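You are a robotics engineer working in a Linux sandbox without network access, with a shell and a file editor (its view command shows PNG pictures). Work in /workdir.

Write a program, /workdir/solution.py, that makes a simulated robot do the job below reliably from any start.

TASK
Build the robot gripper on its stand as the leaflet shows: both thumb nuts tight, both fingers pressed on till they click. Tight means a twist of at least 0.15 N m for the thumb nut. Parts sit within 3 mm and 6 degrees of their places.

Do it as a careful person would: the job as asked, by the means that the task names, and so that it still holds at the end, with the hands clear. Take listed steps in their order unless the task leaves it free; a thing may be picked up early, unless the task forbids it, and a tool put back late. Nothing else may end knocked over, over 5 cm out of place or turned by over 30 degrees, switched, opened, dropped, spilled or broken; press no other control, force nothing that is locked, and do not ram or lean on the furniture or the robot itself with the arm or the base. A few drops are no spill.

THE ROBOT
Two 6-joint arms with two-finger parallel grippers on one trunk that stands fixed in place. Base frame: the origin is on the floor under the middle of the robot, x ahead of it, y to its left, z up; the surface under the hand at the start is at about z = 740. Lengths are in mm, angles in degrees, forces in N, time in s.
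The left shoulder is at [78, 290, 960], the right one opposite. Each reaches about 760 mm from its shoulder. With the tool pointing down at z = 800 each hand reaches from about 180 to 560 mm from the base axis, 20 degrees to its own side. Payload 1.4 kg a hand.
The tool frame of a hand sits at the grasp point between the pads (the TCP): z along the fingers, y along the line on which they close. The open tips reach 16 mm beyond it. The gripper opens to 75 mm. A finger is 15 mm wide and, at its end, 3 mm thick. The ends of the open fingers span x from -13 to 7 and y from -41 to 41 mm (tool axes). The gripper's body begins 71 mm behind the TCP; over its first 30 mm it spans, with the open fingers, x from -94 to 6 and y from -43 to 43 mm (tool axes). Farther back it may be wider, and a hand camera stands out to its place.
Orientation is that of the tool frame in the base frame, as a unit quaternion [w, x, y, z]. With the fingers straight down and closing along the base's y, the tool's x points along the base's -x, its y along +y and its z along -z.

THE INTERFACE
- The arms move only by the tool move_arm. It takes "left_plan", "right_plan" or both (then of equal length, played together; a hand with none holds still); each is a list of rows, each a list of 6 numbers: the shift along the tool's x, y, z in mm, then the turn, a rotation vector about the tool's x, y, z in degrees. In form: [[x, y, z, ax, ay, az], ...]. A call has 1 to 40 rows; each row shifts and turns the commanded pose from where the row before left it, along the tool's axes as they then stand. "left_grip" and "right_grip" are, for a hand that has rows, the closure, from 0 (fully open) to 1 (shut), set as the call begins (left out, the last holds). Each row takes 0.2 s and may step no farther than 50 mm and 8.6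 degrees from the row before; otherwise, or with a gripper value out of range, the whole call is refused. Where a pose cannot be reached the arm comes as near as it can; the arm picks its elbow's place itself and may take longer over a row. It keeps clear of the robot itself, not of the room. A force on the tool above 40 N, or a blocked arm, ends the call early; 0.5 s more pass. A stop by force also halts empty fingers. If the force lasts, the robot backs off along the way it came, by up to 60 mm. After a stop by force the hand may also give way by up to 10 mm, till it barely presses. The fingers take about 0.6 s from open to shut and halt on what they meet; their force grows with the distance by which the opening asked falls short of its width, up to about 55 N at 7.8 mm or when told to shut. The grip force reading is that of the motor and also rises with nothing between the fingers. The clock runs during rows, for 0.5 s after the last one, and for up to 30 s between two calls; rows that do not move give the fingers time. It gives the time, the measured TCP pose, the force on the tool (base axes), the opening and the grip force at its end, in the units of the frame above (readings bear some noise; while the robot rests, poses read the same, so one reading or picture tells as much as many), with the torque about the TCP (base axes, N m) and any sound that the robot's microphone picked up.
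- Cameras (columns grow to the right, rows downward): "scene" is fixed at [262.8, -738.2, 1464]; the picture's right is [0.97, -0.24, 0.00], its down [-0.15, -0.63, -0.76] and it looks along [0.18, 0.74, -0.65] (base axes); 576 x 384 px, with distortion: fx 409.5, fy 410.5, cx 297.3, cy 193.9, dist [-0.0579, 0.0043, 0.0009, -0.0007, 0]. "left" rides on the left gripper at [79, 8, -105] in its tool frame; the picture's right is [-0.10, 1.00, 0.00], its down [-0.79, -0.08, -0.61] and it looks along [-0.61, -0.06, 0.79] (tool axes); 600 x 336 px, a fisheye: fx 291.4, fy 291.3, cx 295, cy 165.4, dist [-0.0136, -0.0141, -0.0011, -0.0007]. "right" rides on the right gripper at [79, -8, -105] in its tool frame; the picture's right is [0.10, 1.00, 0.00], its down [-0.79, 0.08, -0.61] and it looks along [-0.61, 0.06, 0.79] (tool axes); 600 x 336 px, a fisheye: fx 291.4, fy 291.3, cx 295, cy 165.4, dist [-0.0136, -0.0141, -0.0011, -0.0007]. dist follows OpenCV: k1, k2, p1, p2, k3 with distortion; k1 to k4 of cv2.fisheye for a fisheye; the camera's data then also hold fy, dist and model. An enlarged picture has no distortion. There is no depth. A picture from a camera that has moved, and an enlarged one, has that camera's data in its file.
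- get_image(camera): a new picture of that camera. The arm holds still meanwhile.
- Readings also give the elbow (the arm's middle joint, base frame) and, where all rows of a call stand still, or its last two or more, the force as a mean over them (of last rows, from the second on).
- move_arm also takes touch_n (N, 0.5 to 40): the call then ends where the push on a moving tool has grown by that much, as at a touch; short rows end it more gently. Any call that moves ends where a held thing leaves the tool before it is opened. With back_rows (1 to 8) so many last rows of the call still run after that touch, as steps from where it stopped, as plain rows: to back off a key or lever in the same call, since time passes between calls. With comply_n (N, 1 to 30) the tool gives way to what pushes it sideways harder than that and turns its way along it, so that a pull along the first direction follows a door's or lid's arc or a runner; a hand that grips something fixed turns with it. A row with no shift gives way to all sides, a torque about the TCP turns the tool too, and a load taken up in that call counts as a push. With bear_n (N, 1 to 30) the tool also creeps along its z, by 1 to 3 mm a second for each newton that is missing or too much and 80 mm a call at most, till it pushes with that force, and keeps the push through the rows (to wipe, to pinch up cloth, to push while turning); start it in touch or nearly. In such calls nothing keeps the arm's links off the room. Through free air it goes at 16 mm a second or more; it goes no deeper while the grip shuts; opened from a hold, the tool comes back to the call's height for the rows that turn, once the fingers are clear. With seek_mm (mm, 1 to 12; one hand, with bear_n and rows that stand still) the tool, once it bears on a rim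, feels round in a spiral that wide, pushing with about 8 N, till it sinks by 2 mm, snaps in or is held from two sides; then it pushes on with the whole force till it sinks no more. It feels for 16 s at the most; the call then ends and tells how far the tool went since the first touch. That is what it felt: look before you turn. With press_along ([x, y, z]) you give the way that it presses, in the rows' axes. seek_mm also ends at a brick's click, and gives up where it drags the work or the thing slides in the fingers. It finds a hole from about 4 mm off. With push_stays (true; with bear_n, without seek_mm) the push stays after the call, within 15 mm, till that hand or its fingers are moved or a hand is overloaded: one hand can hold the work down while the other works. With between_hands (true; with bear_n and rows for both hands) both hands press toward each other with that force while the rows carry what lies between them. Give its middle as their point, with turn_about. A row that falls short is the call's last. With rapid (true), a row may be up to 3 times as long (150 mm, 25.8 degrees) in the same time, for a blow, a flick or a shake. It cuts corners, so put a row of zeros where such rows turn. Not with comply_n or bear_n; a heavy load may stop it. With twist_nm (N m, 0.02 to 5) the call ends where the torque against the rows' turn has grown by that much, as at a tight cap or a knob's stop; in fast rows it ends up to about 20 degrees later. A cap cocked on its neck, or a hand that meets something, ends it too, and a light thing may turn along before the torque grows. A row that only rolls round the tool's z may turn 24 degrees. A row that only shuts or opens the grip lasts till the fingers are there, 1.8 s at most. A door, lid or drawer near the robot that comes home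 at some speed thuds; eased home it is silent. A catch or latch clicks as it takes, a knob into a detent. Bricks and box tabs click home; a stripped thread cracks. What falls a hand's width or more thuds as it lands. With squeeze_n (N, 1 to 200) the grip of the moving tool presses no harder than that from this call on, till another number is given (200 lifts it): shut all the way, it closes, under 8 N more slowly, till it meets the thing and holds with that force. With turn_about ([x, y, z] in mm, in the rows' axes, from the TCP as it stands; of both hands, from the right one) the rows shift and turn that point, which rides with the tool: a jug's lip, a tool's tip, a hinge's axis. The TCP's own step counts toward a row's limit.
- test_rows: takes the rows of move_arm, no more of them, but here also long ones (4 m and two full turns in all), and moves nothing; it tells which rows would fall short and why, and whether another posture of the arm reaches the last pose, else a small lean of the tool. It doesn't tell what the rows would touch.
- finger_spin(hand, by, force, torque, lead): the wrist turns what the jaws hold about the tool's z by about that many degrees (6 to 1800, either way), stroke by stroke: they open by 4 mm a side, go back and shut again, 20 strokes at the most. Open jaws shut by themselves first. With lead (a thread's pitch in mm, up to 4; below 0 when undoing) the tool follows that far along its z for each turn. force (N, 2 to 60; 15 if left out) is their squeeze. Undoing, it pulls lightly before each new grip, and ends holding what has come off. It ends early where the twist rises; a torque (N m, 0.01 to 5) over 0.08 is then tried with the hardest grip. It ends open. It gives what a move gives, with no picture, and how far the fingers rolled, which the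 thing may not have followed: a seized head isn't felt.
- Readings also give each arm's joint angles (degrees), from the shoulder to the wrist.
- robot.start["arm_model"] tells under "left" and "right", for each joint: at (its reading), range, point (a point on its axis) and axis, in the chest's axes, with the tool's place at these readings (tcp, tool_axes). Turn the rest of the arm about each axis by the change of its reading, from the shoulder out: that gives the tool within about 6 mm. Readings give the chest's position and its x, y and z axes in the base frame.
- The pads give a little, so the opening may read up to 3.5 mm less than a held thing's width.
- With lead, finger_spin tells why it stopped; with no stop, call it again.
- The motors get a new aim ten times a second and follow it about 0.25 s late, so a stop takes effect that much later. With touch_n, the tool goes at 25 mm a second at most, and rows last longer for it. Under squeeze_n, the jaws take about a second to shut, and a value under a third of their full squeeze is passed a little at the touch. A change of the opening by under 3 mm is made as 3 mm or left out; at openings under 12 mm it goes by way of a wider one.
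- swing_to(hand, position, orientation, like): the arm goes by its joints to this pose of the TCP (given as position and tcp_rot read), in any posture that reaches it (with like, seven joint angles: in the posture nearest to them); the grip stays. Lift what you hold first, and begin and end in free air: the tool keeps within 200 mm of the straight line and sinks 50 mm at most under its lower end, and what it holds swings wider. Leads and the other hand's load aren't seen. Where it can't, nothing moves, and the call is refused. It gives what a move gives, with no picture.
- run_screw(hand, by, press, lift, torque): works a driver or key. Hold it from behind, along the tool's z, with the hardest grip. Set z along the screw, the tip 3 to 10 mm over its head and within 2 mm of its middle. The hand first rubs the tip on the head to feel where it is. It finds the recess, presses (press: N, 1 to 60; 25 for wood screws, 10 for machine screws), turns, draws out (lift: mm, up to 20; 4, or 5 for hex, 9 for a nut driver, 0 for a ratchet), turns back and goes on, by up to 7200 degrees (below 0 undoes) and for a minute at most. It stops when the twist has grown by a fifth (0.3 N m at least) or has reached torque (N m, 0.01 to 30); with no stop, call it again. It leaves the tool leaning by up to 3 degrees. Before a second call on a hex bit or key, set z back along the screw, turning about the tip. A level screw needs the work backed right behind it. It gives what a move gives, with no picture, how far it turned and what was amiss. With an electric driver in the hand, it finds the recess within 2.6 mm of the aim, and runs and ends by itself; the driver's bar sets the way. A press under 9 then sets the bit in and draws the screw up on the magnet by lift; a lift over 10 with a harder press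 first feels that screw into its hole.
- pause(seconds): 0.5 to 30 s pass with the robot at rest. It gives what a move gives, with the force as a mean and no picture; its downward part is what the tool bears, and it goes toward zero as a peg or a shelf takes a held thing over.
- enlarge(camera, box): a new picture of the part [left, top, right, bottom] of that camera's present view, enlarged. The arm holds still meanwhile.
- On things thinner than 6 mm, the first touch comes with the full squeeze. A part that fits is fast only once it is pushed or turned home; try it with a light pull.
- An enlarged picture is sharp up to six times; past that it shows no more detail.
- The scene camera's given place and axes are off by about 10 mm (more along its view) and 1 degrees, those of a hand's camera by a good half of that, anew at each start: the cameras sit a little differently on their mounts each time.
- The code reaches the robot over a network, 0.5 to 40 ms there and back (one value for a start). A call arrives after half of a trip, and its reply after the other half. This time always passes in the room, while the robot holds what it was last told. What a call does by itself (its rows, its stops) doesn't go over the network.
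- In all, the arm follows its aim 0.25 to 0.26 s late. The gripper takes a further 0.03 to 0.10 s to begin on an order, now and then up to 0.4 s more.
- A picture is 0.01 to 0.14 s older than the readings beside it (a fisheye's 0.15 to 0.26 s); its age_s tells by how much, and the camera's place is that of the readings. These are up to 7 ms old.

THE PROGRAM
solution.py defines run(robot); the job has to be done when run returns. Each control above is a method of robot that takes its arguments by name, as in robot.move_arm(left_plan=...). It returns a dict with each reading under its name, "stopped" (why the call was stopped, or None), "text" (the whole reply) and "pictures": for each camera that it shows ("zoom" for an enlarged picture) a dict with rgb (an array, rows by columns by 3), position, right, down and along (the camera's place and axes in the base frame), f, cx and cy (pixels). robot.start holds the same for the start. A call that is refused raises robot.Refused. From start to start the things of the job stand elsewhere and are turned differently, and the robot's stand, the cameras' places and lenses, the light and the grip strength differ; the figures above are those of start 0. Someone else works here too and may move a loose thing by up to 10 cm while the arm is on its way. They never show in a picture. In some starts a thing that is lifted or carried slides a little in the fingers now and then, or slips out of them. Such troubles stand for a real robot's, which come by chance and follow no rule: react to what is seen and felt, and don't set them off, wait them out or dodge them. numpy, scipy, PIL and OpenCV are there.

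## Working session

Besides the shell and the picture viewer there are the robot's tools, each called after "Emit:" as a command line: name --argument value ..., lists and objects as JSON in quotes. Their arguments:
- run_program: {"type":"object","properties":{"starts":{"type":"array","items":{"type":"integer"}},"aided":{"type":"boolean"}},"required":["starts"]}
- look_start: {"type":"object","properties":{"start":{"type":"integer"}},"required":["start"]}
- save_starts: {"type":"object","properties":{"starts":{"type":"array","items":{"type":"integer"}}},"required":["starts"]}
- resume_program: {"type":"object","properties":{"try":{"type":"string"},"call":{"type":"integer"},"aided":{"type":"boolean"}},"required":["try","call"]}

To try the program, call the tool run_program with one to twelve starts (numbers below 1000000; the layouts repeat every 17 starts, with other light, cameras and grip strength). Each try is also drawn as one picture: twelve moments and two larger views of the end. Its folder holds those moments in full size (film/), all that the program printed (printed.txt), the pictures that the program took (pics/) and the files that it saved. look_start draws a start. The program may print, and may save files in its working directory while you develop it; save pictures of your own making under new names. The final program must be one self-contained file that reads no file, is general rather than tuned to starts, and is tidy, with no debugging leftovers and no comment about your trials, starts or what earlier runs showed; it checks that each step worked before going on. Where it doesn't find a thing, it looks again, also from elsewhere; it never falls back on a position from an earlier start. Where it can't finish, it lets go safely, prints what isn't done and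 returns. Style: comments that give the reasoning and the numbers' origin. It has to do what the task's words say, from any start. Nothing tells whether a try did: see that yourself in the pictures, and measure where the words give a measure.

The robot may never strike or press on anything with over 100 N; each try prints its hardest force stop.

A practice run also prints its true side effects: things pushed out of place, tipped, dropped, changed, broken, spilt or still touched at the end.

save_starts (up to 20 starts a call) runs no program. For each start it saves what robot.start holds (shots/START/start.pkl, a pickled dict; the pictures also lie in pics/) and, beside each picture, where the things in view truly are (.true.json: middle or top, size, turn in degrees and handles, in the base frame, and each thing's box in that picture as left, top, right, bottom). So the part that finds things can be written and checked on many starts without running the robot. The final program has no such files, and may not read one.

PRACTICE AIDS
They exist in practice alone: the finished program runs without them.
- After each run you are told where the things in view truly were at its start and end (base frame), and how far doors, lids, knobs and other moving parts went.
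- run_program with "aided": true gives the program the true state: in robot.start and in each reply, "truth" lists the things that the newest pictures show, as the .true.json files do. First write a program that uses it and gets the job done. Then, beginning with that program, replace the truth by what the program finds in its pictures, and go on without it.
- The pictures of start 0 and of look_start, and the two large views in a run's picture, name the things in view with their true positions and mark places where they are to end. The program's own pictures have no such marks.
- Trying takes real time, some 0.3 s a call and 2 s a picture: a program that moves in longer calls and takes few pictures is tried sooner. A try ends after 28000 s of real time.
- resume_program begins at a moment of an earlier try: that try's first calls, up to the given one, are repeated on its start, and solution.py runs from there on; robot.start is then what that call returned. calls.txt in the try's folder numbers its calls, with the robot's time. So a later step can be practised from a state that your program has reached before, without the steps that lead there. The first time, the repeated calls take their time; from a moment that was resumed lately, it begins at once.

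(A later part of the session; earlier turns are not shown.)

View /workdir/tmp/m1.png

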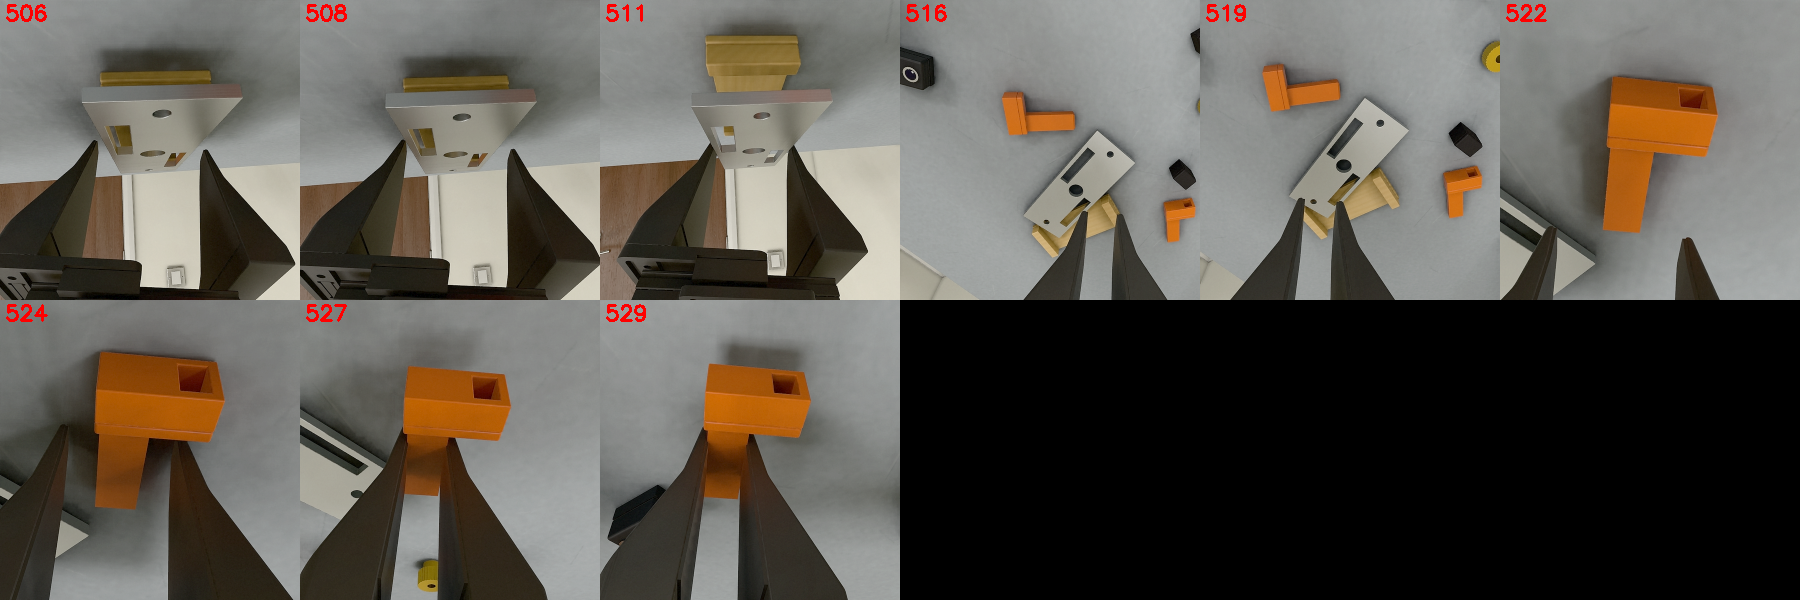

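View /workdir/tmp/m2.png

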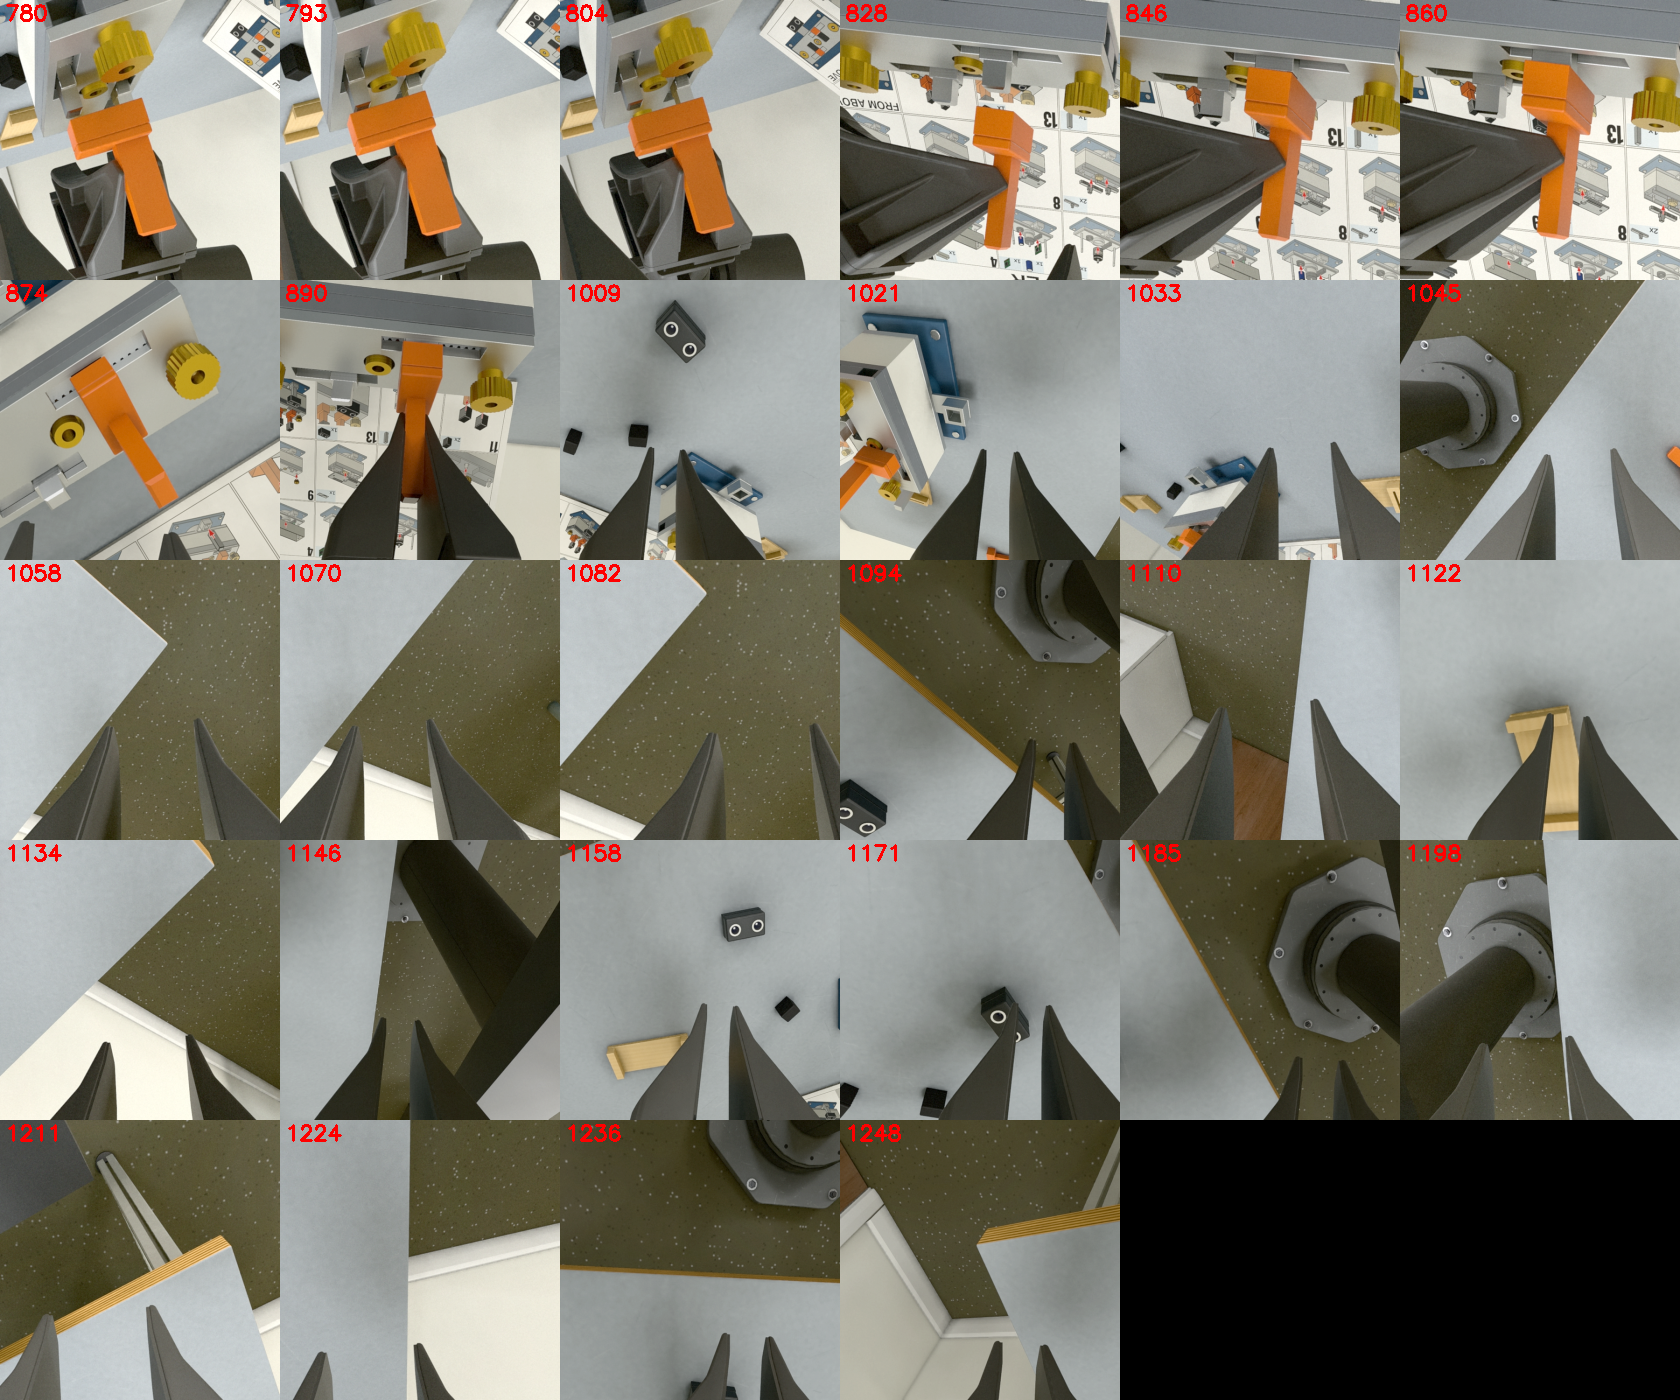

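```bash
cd /workdir; ls; wc -l src/*.py; ls runs | tail -15
```

```text
dev
k
pics
runs
shots
solution.py
src
start0
tmp
   294 src/a_geom.py
   252 src/b_fit.py
   107 src/c_chain.py
   182 src/d_shapes.py
    18 src/devlog.py
   286 src/e_arm.py
   232 src/f_space.py
   182 src/g_look.py
   327 src/h_find.py
   332 src/i_grasp.py
   597 src/j_work.py
    91 src/k_screw.py
   105 src/k_tilt.py
   202 src/l_main.py
  3207 total
058_start221
058_start226
059_start0
060_start238
060_start242
060_start243
060_start244
060_start245
060_start246
060_start247
060_start250
060_start251
060_start252
060_start253
060_start254
```

```bash
cd /workdir; cat src/j_work.py
```

```text
from i_grasp import *


# ----------------------------------------------------------------------------------------------
# Taking parts up and setting them down.
# ----------------------------------------------------------------------------------------------

SQUEEZE = 35  # N: holds the heaviest part at any lean, and is far from crushing any
SLIDES = np.array(list(product(np.arange(-21, 22, 1.5), [0], np.arange(-12, 25, 1.5))))  # as far as the jaws still hold
RIVAL_ODDS = 1.2  # the wrong way round gets a fifth of the right one's evidence, but for a pad up to all of it


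class Handler(Planner):
    def __init__(self, robot):
        super().__init__(robot)
        self.last_seen = None  # where a part went missing
        self.fallen = set()  # the kinds of which one has gone missing, and may lie any way up since

    def locate(self, arm, thing, reach, spread, rivals=()):
        """Correct a part's pose by a close picture. Halts if the part is gone, or lies as a rival pose has it."""
        model, found = thing.model, []
        picture = arm.picture(thing.middle(), model.radius + reach + 6)
        hiders, back, weight = self.hiders(picture, [thing]), inv(picture.pose), np.array(spread[:3]) ** -2.0
        for W in [thing.pose, *rivals]:
            middle = apply(back @ W, model.middle)
            change, _ = best_shift(picture, [(model, back @ W)], reach * picture.f / middle[2], hiders, coarse=4)
            # Of the places on that line of sight, take the one that the spread makes likeliest.
            ray, to_eye = (picture.pose[:3, :3] @ v for v in (apply(change, middle), -middle))
            slid = to_eye - ray * (ray @ (weight * to_eye)) / (ray @ (weight * ray))
            W, result = settle(picture, model, shift(*slid) @ W, hiders, spread, (14, 7, 3))
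            found.append((*judge(picture, model, back @ W, hiders, result), W))
        k = np.argmax([f[0] / (RIVAL_ODDS if k else 1) for k, f in enumerate(found)])
        known, (_, likely, W) = [thing.pose, *rivals][k], found[k]
        LOG(' locate', k, [round(f[0]) for f in found], likely, delta_of(inv(known) @ W))  # dev
        KEEP('locate ' + thing.kind.name, picture, [(model, back @ W)] + hiders)  # dev
        if likely < (0.33 if model.radius > 60 else 0.2):  # a long part that has slid aside still matches in places
            self.lose(thing, "the %s is not where it was")
        # The picture gives the part against the hand, so the arm is corrected rather than the table's height.
        arm.chain = arm.chain.moved(shift(0, 0, (apply(known, model.middle) - apply(W, model.middle))[2]))
        thing.pose = self.level(thing, known, W)
        if k:
            raise Halt("the %s lies the other way round" % thing.kind.name)

    def rivals(self, thing):
        """The poses that a part's own may be mistaken for: end for end. Only one that has fallen may be
        upside down or, if it is a pad, which is nearly as wide as it is long, turned by a quarter."""
        kind, found = thing.kind, []
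        foot = apply(thing.pose, kind.model.skin())[:, 2].min()
        for angle, half in product(range(0, 360, 90 if kind is PAD else 180), (0, 180)):
            flipped = thing.pose[:3, :3] @ rot_z(half) @ rot_x(angle)
            rest = max(kind.rests, key=lambda rest: rest[2, :3] @ flipped[2])
            if rest[2, :3] @ flipped[2] > 0.97 and (angle + half > 0 if kind.period == 360 else angle and kind in self.fallen):
                W = pose(rot_z(heading(pose(flipped) @ inv(rest)))) @ rest
                found.append(shift(*(thing.middle() - apply(W, kind.model.middle))[:2], foot) @ W)
        return found

    def grip(self, thing, h, site):
        """Shut the jaws on a part. It is looked at on the way down and again between the jaws, as it may have
        been moved. Gives the poses in the tool's frame that it may have if the jaws have not squared it."""
        arm, true_hold, width, skew = site.arm, site.holds.tools[h], site.holds.widths[h], site.skewed[site.checked[h][0]]
        part, tool, opening = site.choice(h)
        hold, closing = inv(thing.pose) @ tool, (inv(thing.pose) @ part @ true_hold)[:3, 1]
        self.travel(arm, arm.chain.joints(tool @ shift(0, 0, -STANDOFF)), opening, rest=0)
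        arm.find_aim()
        self.locate(arm, thing, 10, [4, 4, 2, 0.7, 0.7, 5], self.rivals(thing))
        arm.glide(thing.pose @ hold, 16, rest=2)
        for attempt in range(3):
            if arm.lost_aim:
                raise Halt("the %s hand met something" % arm.side)
            self.locate(arm, thing, 5, [2, 2, 1.2, 0.5, 0.5, 3])
            now, goal = arm.tool(), thing.pose @ hold
            miss = delta_of(inv(now) @ goal)
            LOG(' at grip', miss)  # dev
            if miss[2] > 10:
                raise Halt("the %s hand has landed on something" % arm.side)
            if attempt == 2 or (np.abs(miss) < [2, 1.3, 2, 4, 6, 4]).all():
                break
            arm.nudge(now[:3, 3], (miss.reshape(2, 3) @ now[:3, :3].T).ravel(), np.repeat([0.7, 2.0], 3))
        arm.wait(6, opening=0, squeeze_n=SQUEEZE)
        LOG(' shut', arm.width, width, arm.reply[arm.side + '_grasp_force'])  # dev
        if not width - 4.7 < arm.width < width + 2.3 + skew / 4:
            arm.wait(2, opening)
            self.lose(thing, "the jaws missed the %s, and may have upset it")
        # The jaws have centred the part, and squared it with their faces unless friction has kept it askew.
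        found = inv(arm.tool()) @ thing.pose
        twist = np.cross(found[:3, :3] @ closing, Y)
        twist *= np.degrees(np.arcsin(norm(twist))) / max(norm(twist), 1e-9)
        ways = [about(PINCH, np.r_[0, 0, 0, share * twist]) @ found for share in np.linspace(1, 0, 1 + int(np.ceil(skew / 12)))]
        square, *askew = (shift(0, -apply(G @ hold, PINCH)[1], 0) @ G for G in ways)
        arm.held, arm.span, self.fresh_grip = (thing, square), width, True
        return askew

    def fetch(self, thing, h, site):
        """Take a part up."""
        askew = self.grip(thing, h, site)
        self.lift(site.arm, 28)
        site.arm.forget_fix()
        self.weigh_up(site.arm, askew)

    def lift(self, arm, height):
        """Raise a hand straight up, as far toward a height as it can go."""
        for up in np.linspace(height, 0, 5)[:-1]:
            if arm.margin(arm.chain.joints(shift(0, 0, up) @ arm.tool())) > 1:
                return arm.glide(shift(0, 0, up) @ arm.tool(), 9, rest=2)

    def level(self, thing, known, W):
        """A measured pose, with the height and the lean of a known one. A round part that stands upright
        keeps its heading, too."""
        round_one = not thing.kind.period and abs(known[2, 2]) > 0.9
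        level = pose(rot_z(0 if round_one else heading(W @ inv(known)))) @ known
        return shift(*(apply(W, thing.model.middle) - apply(level, thing.model.middle)) * [1, 1, 0]) @ level

    def nearest_turn(self, kind, A, B):
        """Of the turns that leave a part as it is, the one that brings B nearest to A."""
        M = A[:2, :3] @ B[:2, :3].T
        angle = np.degrees(np.arctan2(M[1, 0] - M[0, 1], M[0, 0] + M[1, 1]))
        return pose(rot_z(angle - wrap(angle, kind.period) if kind.period else angle))

    def weigh_up(self, arm, others=()):
        """Measure how a part sits in the jaws. It can have slid along them and swung about their axis."""
        self.check_hold(arm)
        thing, G = arm.held
        model = thing.model
        picture = arm.picture(apply(arm.tool() @ G, model.middle), model.radius + 20)
        hiders, eye = self.hiders(picture, [thing]), inv(arm.mount())

        def fitted(guess):
            result = fit([(picture, model, hiders)], lambda v: [eye @ about(PINCH, v) @ guess], [1.3, 0.8, 1.3, 2, 2, 2])
            guess = about(PINCH, result.values) @ guess
            return (*judge(picture, model, eye @ guess, hiders, result), guess)

        near, far = [], []
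        for guess in (G, *others):
            change, _ = best_shift(picture, [(model, eye @ guess)], 3 * picture.f / 140, hiders, coarse=4)
            moved = apply(inv(eye) @ change @ eye @ guess, model.middle) - apply(guess, model.middle)
            near += [fitted(guess), fitted(shift(*moved * [1, 0, 1]) @ guess)]
        for swing in range(-48, 49, 4):
            guess = about(PINCH, [0, 0, 0, 0, swing, 0]) @ G
            slide, score = best_slide(picture, [(model, eye @ guess)], SLIDES @ eye[:3, :3].T, hiders)
            slide = slide @ eye[:3, :3]
            far.append((score, 1 + (norm(slide) / 30) ** 2 + (swing / 40) ** 2, shift(*slide) @ guess))
        far = [(odds, *fitted(guess)) for _, odds, guess in sorted(far, key=lambda f: -f[0] / f[1])[:4]]
        # One view tells little about depth and swing, least of all of a pad, which shows only its outline.
        # So a part counts as slipped only if that explains the picture clearly better.
        evidence, likely, best = max(near, key=lambda f: f[0])
        slipped = [f for f in far if f[1] > f[0] * evidence and f[2] > likely * (1.35 if thing.kind is PAD else 1.1)]
        if slipped:
            _, _, likely, best = max(slipped, key=lambda f: f[1] / f[0])
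        LOG(' in hand', likely, delta_of(shift(*-PINCH) @ best @ inv(G) @ shift(*PINCH)), arm.width, 'slipped' * bool(slipped))  # dev
        KEEP('hand ' + thing.kind.name, picture, [(model, eye @ best)] + hiders)  # dev
        if likely > 0.24:
            arm.held = thing, best

    def check_hold(self, arm):
        """Jaws that have shut further than the part's width allows have lost it."""
        if arm.width < arm.span - min(5, 0.85 * arm.span):
            thing, G = arm.held
            thing.pose, arm.held = arm.tool() @ G, None
            self.lose(thing, "the %s slipped from the jaws")

    def lose(self, thing, why):
        """Take a part off the map; it has to be looked for before the work goes on."""
        self.things = [t for t in self.things if t is not thing]
        self.last_seen = thing.middle()
        self.fallen.add(thing.kind)
        raise Halt(why % thing.kind.name)

    def retreat(self, arm):
        """Draw an open hand away, upward or backward, whichever leaves more air."""
        start, ways = arm.tool(), []
        for share in (0.0, 0.5, 1.0):
            way = unit(share * -start[:3, 2] + (1 - share) * Z)
            for length in (60, 40, 20):
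                line = [shift(*way * s) @ start for s in np.linspace(0, length, 6)[1:]]
                if arm.margin(arm.chain.joints(line[-1])) > 1:
                    gaps = [self.hand_gap(T, arm.width) for T in line]
                    ways.append((min(min(gaps), 5) + 0.05 * gaps[-1], line[-1]))
                    break
        if ways:
            arm.glide(max(ways, key=lambda w: w[0])[1], 14, rest=1)

    def set_down(self, arm, part, opening):
        """Put the part in hand on the table and let go."""
        thing = arm.held[0]
        self.travel(arm, arm.chain.joints(shift(0, 0, 28) @ part @ inv(arm.held[1])), rest=0)
        self.weigh_up(arm)
        tool = part @ inv(arm.held[1])
        tool = shift(0, 0, max(0.0, self.table + 1 - apply(tool, hand_corners(opening))[:, 2].min())) @ tool
        # 2 mm more than the arm's model asks for makes sure that it touches; the arm gives way.
        arm.glide(shift(0, 0, -2) @ tool, 9, free=False)
        self.check_hold(arm)
        arm.relax()
        arm.wait(2, opening)
        arm.held, thing.pose = None, part
        self.retreat(arm)

    def put_away(self, arm):
        """Lower a part that fits no plan onto a free spot, as nearly at rest as the hand can get it.
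        It settles as it will, so it has to be looked for afterwards."""
        (thing, G), opening, ways = arm.held, min(arm.span + 14, OPEN), []
        for spot, angle, slant in product(self.free_spots(thing), range(0, 360, 30), range(-60, 61, 10)):
            T = pose(rot_z(angle) @ rot_y(180 + slant))
            foot = apply(T @ G, thing.model.corners)[:, 2].min()
            fall = max(0.0, foot + 2.5 - apply(T, hand_corners(opening))[:, 2].min())
            T = shift(*spot - [*apply(T @ G, thing.model.middle)[:2], foot - fall]) @ T
            askew = min(norm(rest[2, :3] - (T @ G)[2, :3]) for rest in thing.kind.rests)
            if self.inland(apply(T @ G, thing.model.corners)).min() > 10:
                ways.append((6 * askew + fall / 4 + (slant / 45) ** 2 + norm(spot - arm.tool()[:3, 3]) / 300, T))
        for _, T in sorted(ways, key=lambda way: way[0]):
            q = arm.chain.joints(np.array([T, shift(0, 0, 30) @ T]))
            if (arm.margin(q).min() > 5 and self.link_gap(arm, q[0]) > 8 and self.hand_gap(T, opening, floor=False) > 5
                    and self.part_gap(thing.model, T @ G, floor=False) > 8):
                self.set_down(arm, T @ G, opening)
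                self.lose(thing, "the %s had to be put down")
        raise Stuck("there is no place to put the %s down" % thing.kind.name)


# ----------------------------------------------------------------------------------------------
# Fitting parts. The hand's own camera and the other hand's watch the part and its seat from two
# sides, which takes the arm's errors out and gives the depth that one camera lacks.
# ----------------------------------------------------------------------------------------------

GATE = 3.3, 6.5  # a part is lined up between these heights over its lead-in
# Shifts across a view and along it, to three times the usual error of an arm's model.
ASTRAY = np.array(list(product(np.linspace(-18, 18, 31), np.linspace(-18, 18, 31), np.linspace(-16, 16, 9))))


class Fitter(Handler):
    pictures = ()  # the newest ones of the assembly

    def assembly(self, skip=()):
        return [t for t in self.things if (t.built or t is self.stand) and t not in skip]

    def sees(self, arm, point):
        """Whether a point lies in the part of a camera's view that its jaws leave free."""
        x, y, z = apply(inv(arm.camera()), point)
        return abs(x) < 0.5 * z and -0.45 * z < y < 0.03 * z and z < 480

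    def post_watcher(self, arm, tools, thing, part, anew=False):
        """Put the other hand where its camera sees a part at its rim, across the working camera's view;
        anew: from another side than it does now."""
        watcher = arm.twin
        skin = thing.model.skin()
        marks = apply(part, np.vstack([self.random.choice(points, 30) for points in (skin[skin[:, 2] < 10], skin)]))
        focus, busy = marks[:30].mean(0), [arm.chain.joints(T) for T in tools]
        q, eyes = self.viewpoints(watcher, focus, (200, 460), (12, 50), aside=(-20, 20), above=(4, 22), count=8000)
        if self.sees(watcher, focus):
            q, eyes = np.vstack([q, watcher.joints()]), np.vstack([eyes, watcher.camera()[:3, 3]])
        across = unit(focus - eyes) @ unit(focus - (tools[0] @ arm.mount())[:3, 3])
        costs = 5 * across ** 2 + norm(focus - eyes) / 150 + 0.3 * self.effort(watcher, q)
< truncated lines 251-348 >
...f.holder(thing)
        start = {t: guesses.get(t, self.where(t)) for t in [thing] + group}
        steady = [t for t in self.assembly([thing]) if t.kind not in LOOSE]
        owners = list(product(range(len(arms)), [thing] + group[-1:] + steady))
        terms = [(self.pictures[k], t.model, self.hiders(self.pictures[k], [t])) for k, t in owners]
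        stack = {t: s.nominal(self) for s, t in self.placed.items() if t.kind in STACKED}
        # What may be off, and by about how much: each arm, the part, the loose parts under it, each stacked part.
        spread = [([0.7] * 3 + [0.1] * 3) if arm.fixed else ([2.5] * 3 + [0.4] * 3) for arm in arms]
        spread += [slip * np.array([1.5, 0.5, 1.5, 1, 2, 1] if holder else [1, 1, 1, 2, 2, 2]), [1.2, 0.6, 0.3, 2, 1, 1.5]]
        spread += [[0.4, 0.4, 0.3]] * len(stack)
        tool, n = holder and holder.tool(), len(arms)

        def changes(v):
            *fixes, own, lower = v[:6 * n + 12].reshape(-1, 6)
            fixes = [about(centre, six) for six in fixes]
            moved = {t: W @ pose(rot_z(a), (x, y, 0)) for (t, W), (x, y, a) in zip(stack.items(), v[6 * n + 12:].reshape(-1, 3))}
            moved.update({t: start[group[0]] @ delta(lower) @ inv(start[group[0]]) @ start[t] for t in group})
            if holder:
                moved[thing] = fixes[arms.index(holder)] @ tool @ about(PINCH, own) @ inv(tool) @ start[thing]
            else:
                moved[thing] = about(apply(start[thing], thing.model.middle), own) @ start[thing]
            return fixes, moved

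        def places(v):
            fixes, moved = changes(v)
            backs = [inv(fix @ picture.pose) for fix, picture in zip(fixes, self.pictures)]
            return [backs[k] @ moved.get(t, t.pose) for k, t in owners]

        result = fit(terms, places, np.concatenate(spread), (16, 8, 3), 6.0)
        # Each view counts by the root of its size, as it is the small far one that tells the depth.
        own = [(count, share, likeness(*term[:2], T, term[2])[0]) for (_, t), term, T, count, share
               in zip(owners, terms, places(result.values), result.counts, result.shares) if t in start]
        score = sum(np.sqrt(count) * max(share * tinted - 0.15, 0) for count, share, tinted in own)
        LOG('  observe %.1f' % score if to_beat < 0 else '  resought %.1f/%.1f' % (score, to_beat), ['%s:%d/%.2f' % (t.kind.name[:4] if t.kind else 'stand', c, s) for (_, t), c, s in zip(owners, result.counts, result.shares) if c > 25 or t is thing], result.values[6 * n:6 * n + 6 + 6 * bool(group)].round(1), result.values[-3:].round(1))  # dev
        if score > to_beat:
            fixes, moved = changes(result.values)
            for k, picture in enumerate(self.pictures): KEEP('observe ' + thing.kind.name, picture, [(t.model, T) for (j, t), T in zip(owners, places(result.values)) if j == k] + self.hiders(picture, [t for _, t in owners]))  # dev
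            for picture, arm, fix in zip(self.pictures, arms, fixes):
                arm.chain, arm.fixed = arm.chain.moved(fix), True
                picture.pose = arm.camera()
            for t, W in moved.items():
                t.pose = W
            if holder:
                holder.held = thing, inv(holder.tool()) @ thing.pose
        return score, min([share for count, share, _ in own if count > 15], default=1.0)

    def best_guess(self, thing, guesses):
        """Of some poses of a part, the one that the newest pictures bear out best after a fit, and how well."""
        terms = [(picture, thing.model, self.hiders(picture, [thing])) for picture in self.pictures]
        found = []
        for W in guesses:
            seen = lambda v: [inv(picture.pose) @ about(apply(W, thing.model.middle), v) @ W for picture in self.pictures]
            result = fit(terms, seen, [1.2, 1.2, 1.2, 2.5, 2.5, 2.5], (10, 5, 3))
            tinted = [likeness(picture, thing.model, T, hiders)[0] for (picture, _, hiders), T in zip(terms, seen(result.values))]
            score = np.dot(result.counts, np.multiply(result.shares, tinted)) / (sum(result.counts) + 10)
            found.append((self.pictures[0].pose @ seen(result.values)[0], score))
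        LOG('  guesses', [f[1] for f in found])  # dev
        return max(enumerate(found), key=lambda f: f[1][1] * (1.15 if f[0] == 0 else 1))[1]

    def offset(self, thing, step):
        """The seat, turned as the part is, and the part's miss: shift of its foot and turn, in base axes."""
        W, seat = self.where(thing), step.seat(self)
        seat = seat @ self.nearest_turn(thing.kind, inv(seat) @ W, np.eye(4))
        return seat, np.r_[W[:3, 3] - seat[:3, 3], turn_of(W[:3, :3] @ seat[:3, :3].T)]

    def line_up(self, arm, cameras, step, aside):
        """Bring the part in hand to the gate, shifted aside by a little. From there it is dipped in by the
        shoulder alone, as other joints would first have to cross their dead bands. The gate lies on the
        arc that passes through the middle of the lead-in, 1 mm under the rim."""
        thing = arm.held[0]
        length = max(np.abs(thing.model.corners[:, :2]).max(), 1)
        tolerance = np.array([0.4 * step.play] * 2 + [1.2] + [min(1.0, 35 / length)] * 2
                             + [np.degrees(0.4 * step.play / length) if thing.kind.period else 2])
        seen, nudges, entry = False, 0, step.rim - 1
        for attempt in range(24):
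            seat, miss = self.offset(thing, step)
            point = seat[:3, 3] + miss[:3]
            arc = arm.chain.jacobian(arm.joints(), point)[:3, 1]
            miss[:3] -= aside + entry * seat[:3, 2] + arc / arc[2] * np.clip(miss[2] - entry, *GATE)
            LOG('  gate', miss)  # dev
            if norm(miss[:3]) > 6 or norm(miss[3:]) > 5:
                arm.glide(about(point, -miss + [0, 0, 1.5, 0, 0, 0]) @ arm.tool(), 12, rest=1)
                arm.relax()
                seen = False
            elif not seen:
                self.observe(cameras, thing, step)
                seen = True
            elif (np.abs(miss) < (1.2 + 0.06 * attempt) * tolerance).all() or not arm.nudge(point, -miss, tolerance):
                if nudges < 1:
                    return
                seen, nudges = False, -2
            else:
                nudges += 1
            self.check_hold(arm)
        if norm(miss[:2]) > step.play + 1.5:
            raise Halt("something keeps the %s from lining up" % thing.kind.name)

    def dip(self, arm, step):
        """Lower the part in hand from the gate to just past its rim. Tells whether it went that far."""
        thing, q = arm.held[0], arm.joints()
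        seat, miss = self.offset(thing, step)
        fall, height = arm.chain.jacobian(q, seat[:3, 3] + miss[:3])[2, 1], max(step.rim - 5.5, -2)
        arm.follow(q + np.outer([0.4, 0.7, 1], [0, (height - miss[2]) / fall, 0, 0, 0, 0]), free=False)
        self.check_hold(arm)
        LOG('  dip to', height, self.offset(thing, step)[1], arm.force)  # dev
        return self.offset(thing, step)[1][2] < height + 3

    def wriggle(self, arm, step):
        """Rubber sticks on a bevel under a straight push, and slides once it is rubbed. So keep the push up and
        roll the hand to and fro, but only till the part has passed its rim. Tells whether it has."""
        aim, passed = arm.aim, False
        for roll in np.outer([6, -6, 8, -8, 5, -5], np.eye(6)[5]):
            if not passed and arm.margin(arm.joints() + 1.3 * roll) > 0:
                if not arm.send([aim + roll] * 2):
                    return False
                passed = self.offset(arm.held[0], step)[1][2] < step.rim - 2.8
                LOG('  wriggle', roll[5], self.offset(arm.held[0], step)[1][2])  # dev
        return arm.send([aim] * 2) and passed

    def sink(self, arm, step, height):
        """Lower the part in hand straight toward a height over its seat. Gives the height that it reached."""
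        thing = arm.held[0]
        arm.follow(arm.straight(self.offset(thing, step)[0] @ shift(0, 0, height) @ inv(arm.held[1])), free=False)
        self.check_hold(arm)
        LOG('  sink to', height, self.offset(thing, step)[1], arm.force)  # dev
        return self.offset(thing, step)[1][2]

    def press(self, arm, cameras, step):
        """Push the part in hand home: a finger till it snaps, any other part till it is down."""
        thing, seat = arm.held[0], step.seat(self)
        point = apply(seat, step.socket)
        for force in (14, 20, 26, 32) if step.click else (6, 12):
            if arm.snapped if step.click else self.offset(thing, step)[1][2] < 1.0:
                break
            arm.wait(1, squeeze_n=200)
            arm.push(point, -force * Z)
            arm.relax(2)
            self.check_hold(arm)
            self.observe(cameras, thing, step)
            LOG('  pressed', force, arm.snapped, self.offset(thing, step)[1])  # dev
            if arm.lost_aim:
                arm.find_aim()

    def slide(self, step, finger):
        """How far a finger, and with it its rack, lies from its place along the rack's channel, as a shift."""
        along = self.stand.pose[:3, 0]
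        return along * (along @ (apply(self.where(finger), step.socket) - apply(step.nominal(self), step.socket)))

    def slide_back(self, arm, cameras, step):
        """A rack slides easily in its channel. Move it back to its place by the finger in hand."""
        thing = arm.held[0]
        for excess in (1.1, 1.4, 1.8, 2.2):  # the play between the parts takes up some of each move
            miss = self.slide(step, thing)
            LOG('  rack off by', miss)  # dev
            if norm(miss) < 1.0:
                break
            before = self.where(thing)
            arm.glide(shift(*-miss * min(excess, 1 + 2 / norm(miss))) @ arm.tool(), 3, free=False)
            arm.relax()
            for lower in self.under(step):
                lower.pose = shift(*unit(miss) * (unit(miss) @ (self.where(thing) - before)[:3, 3])) @ lower.pose
            self.observe(cameras, thing, step)

    def insert(self, arm, cameras, step, drop, tries):
        """Line the part in hand up and lower it, till it is as far in as a hand takes it. Gives the least
        height reached. It goes in stages, as the arm presses the harder the farther its aim lies beyond a stop."""
        thing, aside, lowest = arm.held[0], np.zeros(3), np.inf
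        for _ in range(tries):
            self.line_up(arm, cameras, step, aside)
            stages = sorted({max(drop - 2, step.rim - 11), drop - 2}, reverse=True)
            for stage in stages if self.dip(arm, step) or thing.kind not in CAPS or self.wriggle(arm, step) else ():
                if self.sink(arm, step, stage) > stage + 3.5:
                    break
            self.observe(cameras, thing, step)
            LOG(' down', self.offset(thing, step)[1])  # dev
            if drop == 0 and self.offset(thing, step)[1][2] < step.past(drop):
                self.press(arm, cameras, step)
            seat, miss = self.offset(thing, step)
            lowest = min(lowest, miss[2])
            if lowest < step.home(drop):
                return lowest
            # Where it has stuck tells on which side it caught.
            aside = np.clip(aside - 0.4 * (miss[:3] - miss[2] * seat[:3, 2]) * [1, 1, 0], -0.6, 0.6)
            arm.find_aim()
            self.lift(arm, step.rim + 5 - miss[2])
        self.lift(arm, 8)
        return lowest

    def fit_part(self, arm, step, part, opening):
        """Put the part in hand into its seat, let go, and see whether it sits."""
        thing = arm.held[0]
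        over = lambda height: shift(0, 0, height) @ part @ inv(arm.held[1])
        watch = lambda anew=False: self.post_watcher(arm, [over(step.rim + 3), over(step.clear + 6)], thing,
                                                     shift(0, 0, step.rim + 3) @ part, anew)
        watcher = watch()
        self.travel(arm, arm.chain.joints(over(step.clear + 6)), rest=0)
        cameras = [arm] + (watcher if watcher and self.sees(watcher[0], part[:3, 3]) else watch())
        arm.find_aim()
        self.weigh_up(arm)
        self.observe(cameras, thing, step, 1.5)
        arm.snapped, drop = False, step.drop(inv(arm.held[1]), arm.span)
        lowest = self.insert(arm, cameras, step, drop, 3)
        if lowest >= step.home(drop):
            cameras = [arm] + watch(anew=True)
            lowest = min(lowest, self.insert(arm, cameras, step, drop, 4))
        if lowest >= step.home(drop):
            if thing.kind is PAD and PAD in self.fallen and lowest > step.rim - 1.3:
                # Its ends look much alike, and this one doesn't even go over the finger's bevel.
                arm.held = thing, arm.held[1] @ about(PAD.model.middle, np.r_[0, 0, 0, 180 * X])
            raise Halt("the %s won't go in" % thing.kind.name)
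        if step.click:
            if not arm.snapped and not self.holds_fast(arm, cameras, step):
                raise Halt("the finger hasn't clicked")
            self.slide_back(arm, cameras, step)
        arm.relax()
        arm.wait(2, opening)
        seat, miss = self.offset(thing, step)
        arm.held, thing.pose = None, shift(*miss[:2], 0) @ seat
        self.retreat(arm)
        self.check_seat(cameras, thing, step, miss[2])

    def holds_fast(self, arm, cameras, step):
        """Try a light pull on the part in hand."""
        arm.push(apply(step.seat(self), step.socket), 4 * Z)
        arm.relax(2)
        self.observe(cameras, arm.held[0], step)
        return self.offset(arm.held[0], step)[1][2] < 0.8

    def check_seat(self, cameras, thing, step, height, least=0.12):
        """See whether a part that was let go at a height has got to its seat. If it hasn't by a second
        look from elsewhere either, it counts as loose again."""
        start = thing.pose
        # The task allows 3 mm and 6 degrees; two cameras measure to about 0.5 mm and 1 degree.
        for second, limit in enumerate((2.2, 2.5)):
            if second:
                thing.pose = start
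                cameras = self.watch_with_both(thing)
            self.observe(cameras, thing, step, 1.5)
            guesses = [shift(0, 0, up) @ thing.pose for up in np.arange(0, max(height, 0) + 1.5, 3)]
            thing.pose, score = self.best_guess(thing, guesses)
            seat, miss = self.offset(thing, step)
            LOG('SEATED', thing.kind.name, miss, score)  # dev
            if score >= least and norm(miss[:3]) < limit + (len(cameras) < 2) and norm(miss[3:]) < 5.5:
                thing.built, self.placed[step] = True, thing
                # Whichever of its equal turns it has, the next part goes on as the leaflet shows.
                thing.pose = shift(*miss[:2], 0) @ (step.seat(self) if thing.kind.period else seat) @ pose(rot_z(miss[5]))
                return
        if score < least:
            self.lose(thing, "the %s is not to be seen in its seat")
        raise Halt("the %s doesn't sit right" % thing.kind.name)
```

```bash
cd /workdir; sed -n 249,350p src/j_work.py
```

```text
        across = unit(focus - eyes) @ unit(focus - (tools[0] @ arm.mount())[:3, 3])
        costs = 5 * across ** 2 + norm(focus - eyes) / 150 + 0.3 * self.effort(watcher, q)
        costs += 12 * anew * np.maximum(unit(focus - eyes) @ unit(focus - watcher.camera()[:3, 3]) - 0.6, 0)
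        balls, radii = arm_balls(arm, busy[0])[np.r_[2:9, -2, -1], None], BALL_RADII[np.r_[2:9, -2, -1], None]

        def hidden(tool):
            """The share of the marks that the working arm, the watcher's own jaws or things would hide."""
            eye = (tool @ watcher.mount())[:3, 3]
            rays = marks - eye
            share = np.clip(((balls - eye) * rays).sum(-1) / (rays * rays).sum(-1), 0, 1)
            lost = (norm(eye + share[..., None] * rays - balls) < radii).any(0)
            for hand, T in ((arm, tools[0]), (watcher, tool)):
                lost |= hand_model(round(hand.width)).hit(apply(inv(T), eye), rays @ T[:3, :3])[0] < 0.99
            return (lost | self.hidden(eye, marks)).mean()

        apart = np.min([self.arms_gap(watcher, q, b) for b in busy], 0) > 40
        upward = watcher.chain.tool(q)[:, 2]
        apart &= (upward[:, :3] @ hand_corners(OPEN).T).min(1) + upward[:, 3] > self.table + 45
        picks = np.flatnonzero(apart)[np.argsort(costs[apart])[:200]]
        costs = np.array([costs[k] + 9 * hidden(watcher.chain.tool(q[k])) for k in picks])
        watcher.forget_fix()
        found = self.go_first(watcher, q[picks], costs)
        LOG(' watcher', found, len(q), len(picks), norm(focus - watcher.camera()[:3, 3]), hidden(watcher.tool()), unit(focus - watcher.camera()[:3, 3]) @ unit(focus - (tools[0] @ arm.mount())[:3, 3]))  # dev
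        return [watcher] if found else []

    def watch_with_both(self, thing, below=0):
        """Point both cameras at a part of the assembly, or at a spot below it, from different sides."""
        target = thing.middle() - below * Z
        first = min(self.arms, key=lambda arm: norm(target - arm.chain.foot))
        first.forget_fix()
        if not self.look_at(first, target, 60, (230, 330), (25, 55)):
            raise Halt("no view of the %s" % thing.kind.name)
        return [first] + self.post_watcher(first, [first.tool()], thing, shift(0, 0, -below) @ thing.pose)

    def under(self, step):
        """The parts that rock and slide together under a step's part, from the lowest up."""
        return self.under(step.on) + [self.placed[step.on]] if step.on and step.on.kind in LOOSE else []

    def observe(self, arms, thing, step, slip=1.0, margin=12):
        """Fit the assembly and a part to a picture from each of the arms. This corrects the arms for the
        time being, the part's pose (in the jaws, if it is held), and that of the loose parts under it.
        slip scales how far the part may have moved."""
        rim, group = apply(step.seat(self), [0, 0, step.rim]), self.under(step)
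        reach = np.vstack([apply(self.where(thing), thing.model.corners), rim - 15, rim + 15]
                          + [t.middle() for t in group[1:]])
        centre = (reach.min(0) + reach.max(0)) / 2
        self.pictures = [arm.picture(centre, norm(reach - centre).max() + margin) for arm in arms]
        for picture in self.pictures:
            self.take_bearings(picture, self.assembly([thing]), centre)
        guesses = self.seek(group + [thing], 5, [2, 0, -2, -4]) if group and thing.built else {}
        score, weakest = self.refit(thing, group, centre, slip, guesses)
        if weakest < 0.4:
            together = group + [thing] if thing.built else group
            guesses = {**self.seek([thing], 12, [0]), **self.seek(together, 5, [0, -4, 4, -8, 8], range(-16, 17, 8))}
            self.refit(thing, group, centre, slip, guesses, 1.1 * score)

    def take_bearings(self, picture, things, centre):
        """Shift an arm so that some things lie in its picture near enough to their places for a fit to follow."""
        arm = picture.arm
        view = lambda some: ([(t.model, inv(picture.pose) @ t.pose) for t in some], self.hiders(picture, some))

        def correct(slide):
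            arm.chain, arm.fixed = arm.chain.moved(shift(*-picture.pose[:3, :3] @ slide)), False
            picture.pose = arm.camera()

        point = apply(inv(picture.pose), centre)
        if not arm.fixed:
            solids, hiders = view(things)
            correct(apply(best_shift(picture, solids, 7 * picture.f / norm(point), hiders, coarse=4)[0], point) - point)
        # The stand has many parallel edges. On the right ones about two thirds of the points match, on wrong ones under half.
        solids, hiders = view([t for t in things if t.kind not in LOOSE])
        share, slide = register(picture, solids, hiders, point, np.zeros(3))
        if share < 0.52:
            start, _ = best_slide(picture, solids, ASTRAY @ np.array([X, Y, unit(point)]), hiders, spacing=20.0)
            better, farther = register(picture, solids, hiders, point, start)
            LOG('  bearings', arm.side, share, better, farther)  # dev
            if better > share + 0.1:
                share, slide = better, farther
        if share > 0.42 and norm(slide) > 3:
            LOG('  ASTRAY', arm.side, arm.fixed, share, slide)  # dev
            correct(slide)

    def where(self, thing):
        holder = self.holder(thing)
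        return holder.tool() @ holder.held[1] if holder else thing.pose

    def seek(self, things, reach, leans, slides=(0,)):
        """New poses for things that have moved together by more than a fit can follow: up to reach mm,
        after a lean about the first one's x axis and a slide along it."""
        views, found = [(picture, self.hiders(picture, things)) for picture in self.pictures], []
        for angle, slide in product(leans, slides) if things else ():
            rock = self.where(things[0]) @ pose(rot_x(angle), slide * X) @ inv(self.where(things[0]))
            moved, score = best_place(views, [(t.model, rock @ self.where(t)) for t in things], reach)
            found.append((score - 0.003 * abs(slide), {t: shift(*moved) @ rock @ self.where(t) for t in things}))
        return max(found, key=lambda f: f[0], default=(0, {}))[1]

    def refit(self, thing, group, centre, slip, guesses, to_beat=-1.0):
        """The fit for observe(), from the known poses or from guesses. It is adopted if its score beats
        a number. Gives that score, and the worst share of matched edge points of a part in view."""
        arms, holder = [picture.arm for picture in self.pictures], self.holder(thing)
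        start = {t: guesses.get(t, self.where(t)) for t in [thing] + group}
        steady = [t for t in self.assembly([thing]) if t.kind not in LOOSE]
```

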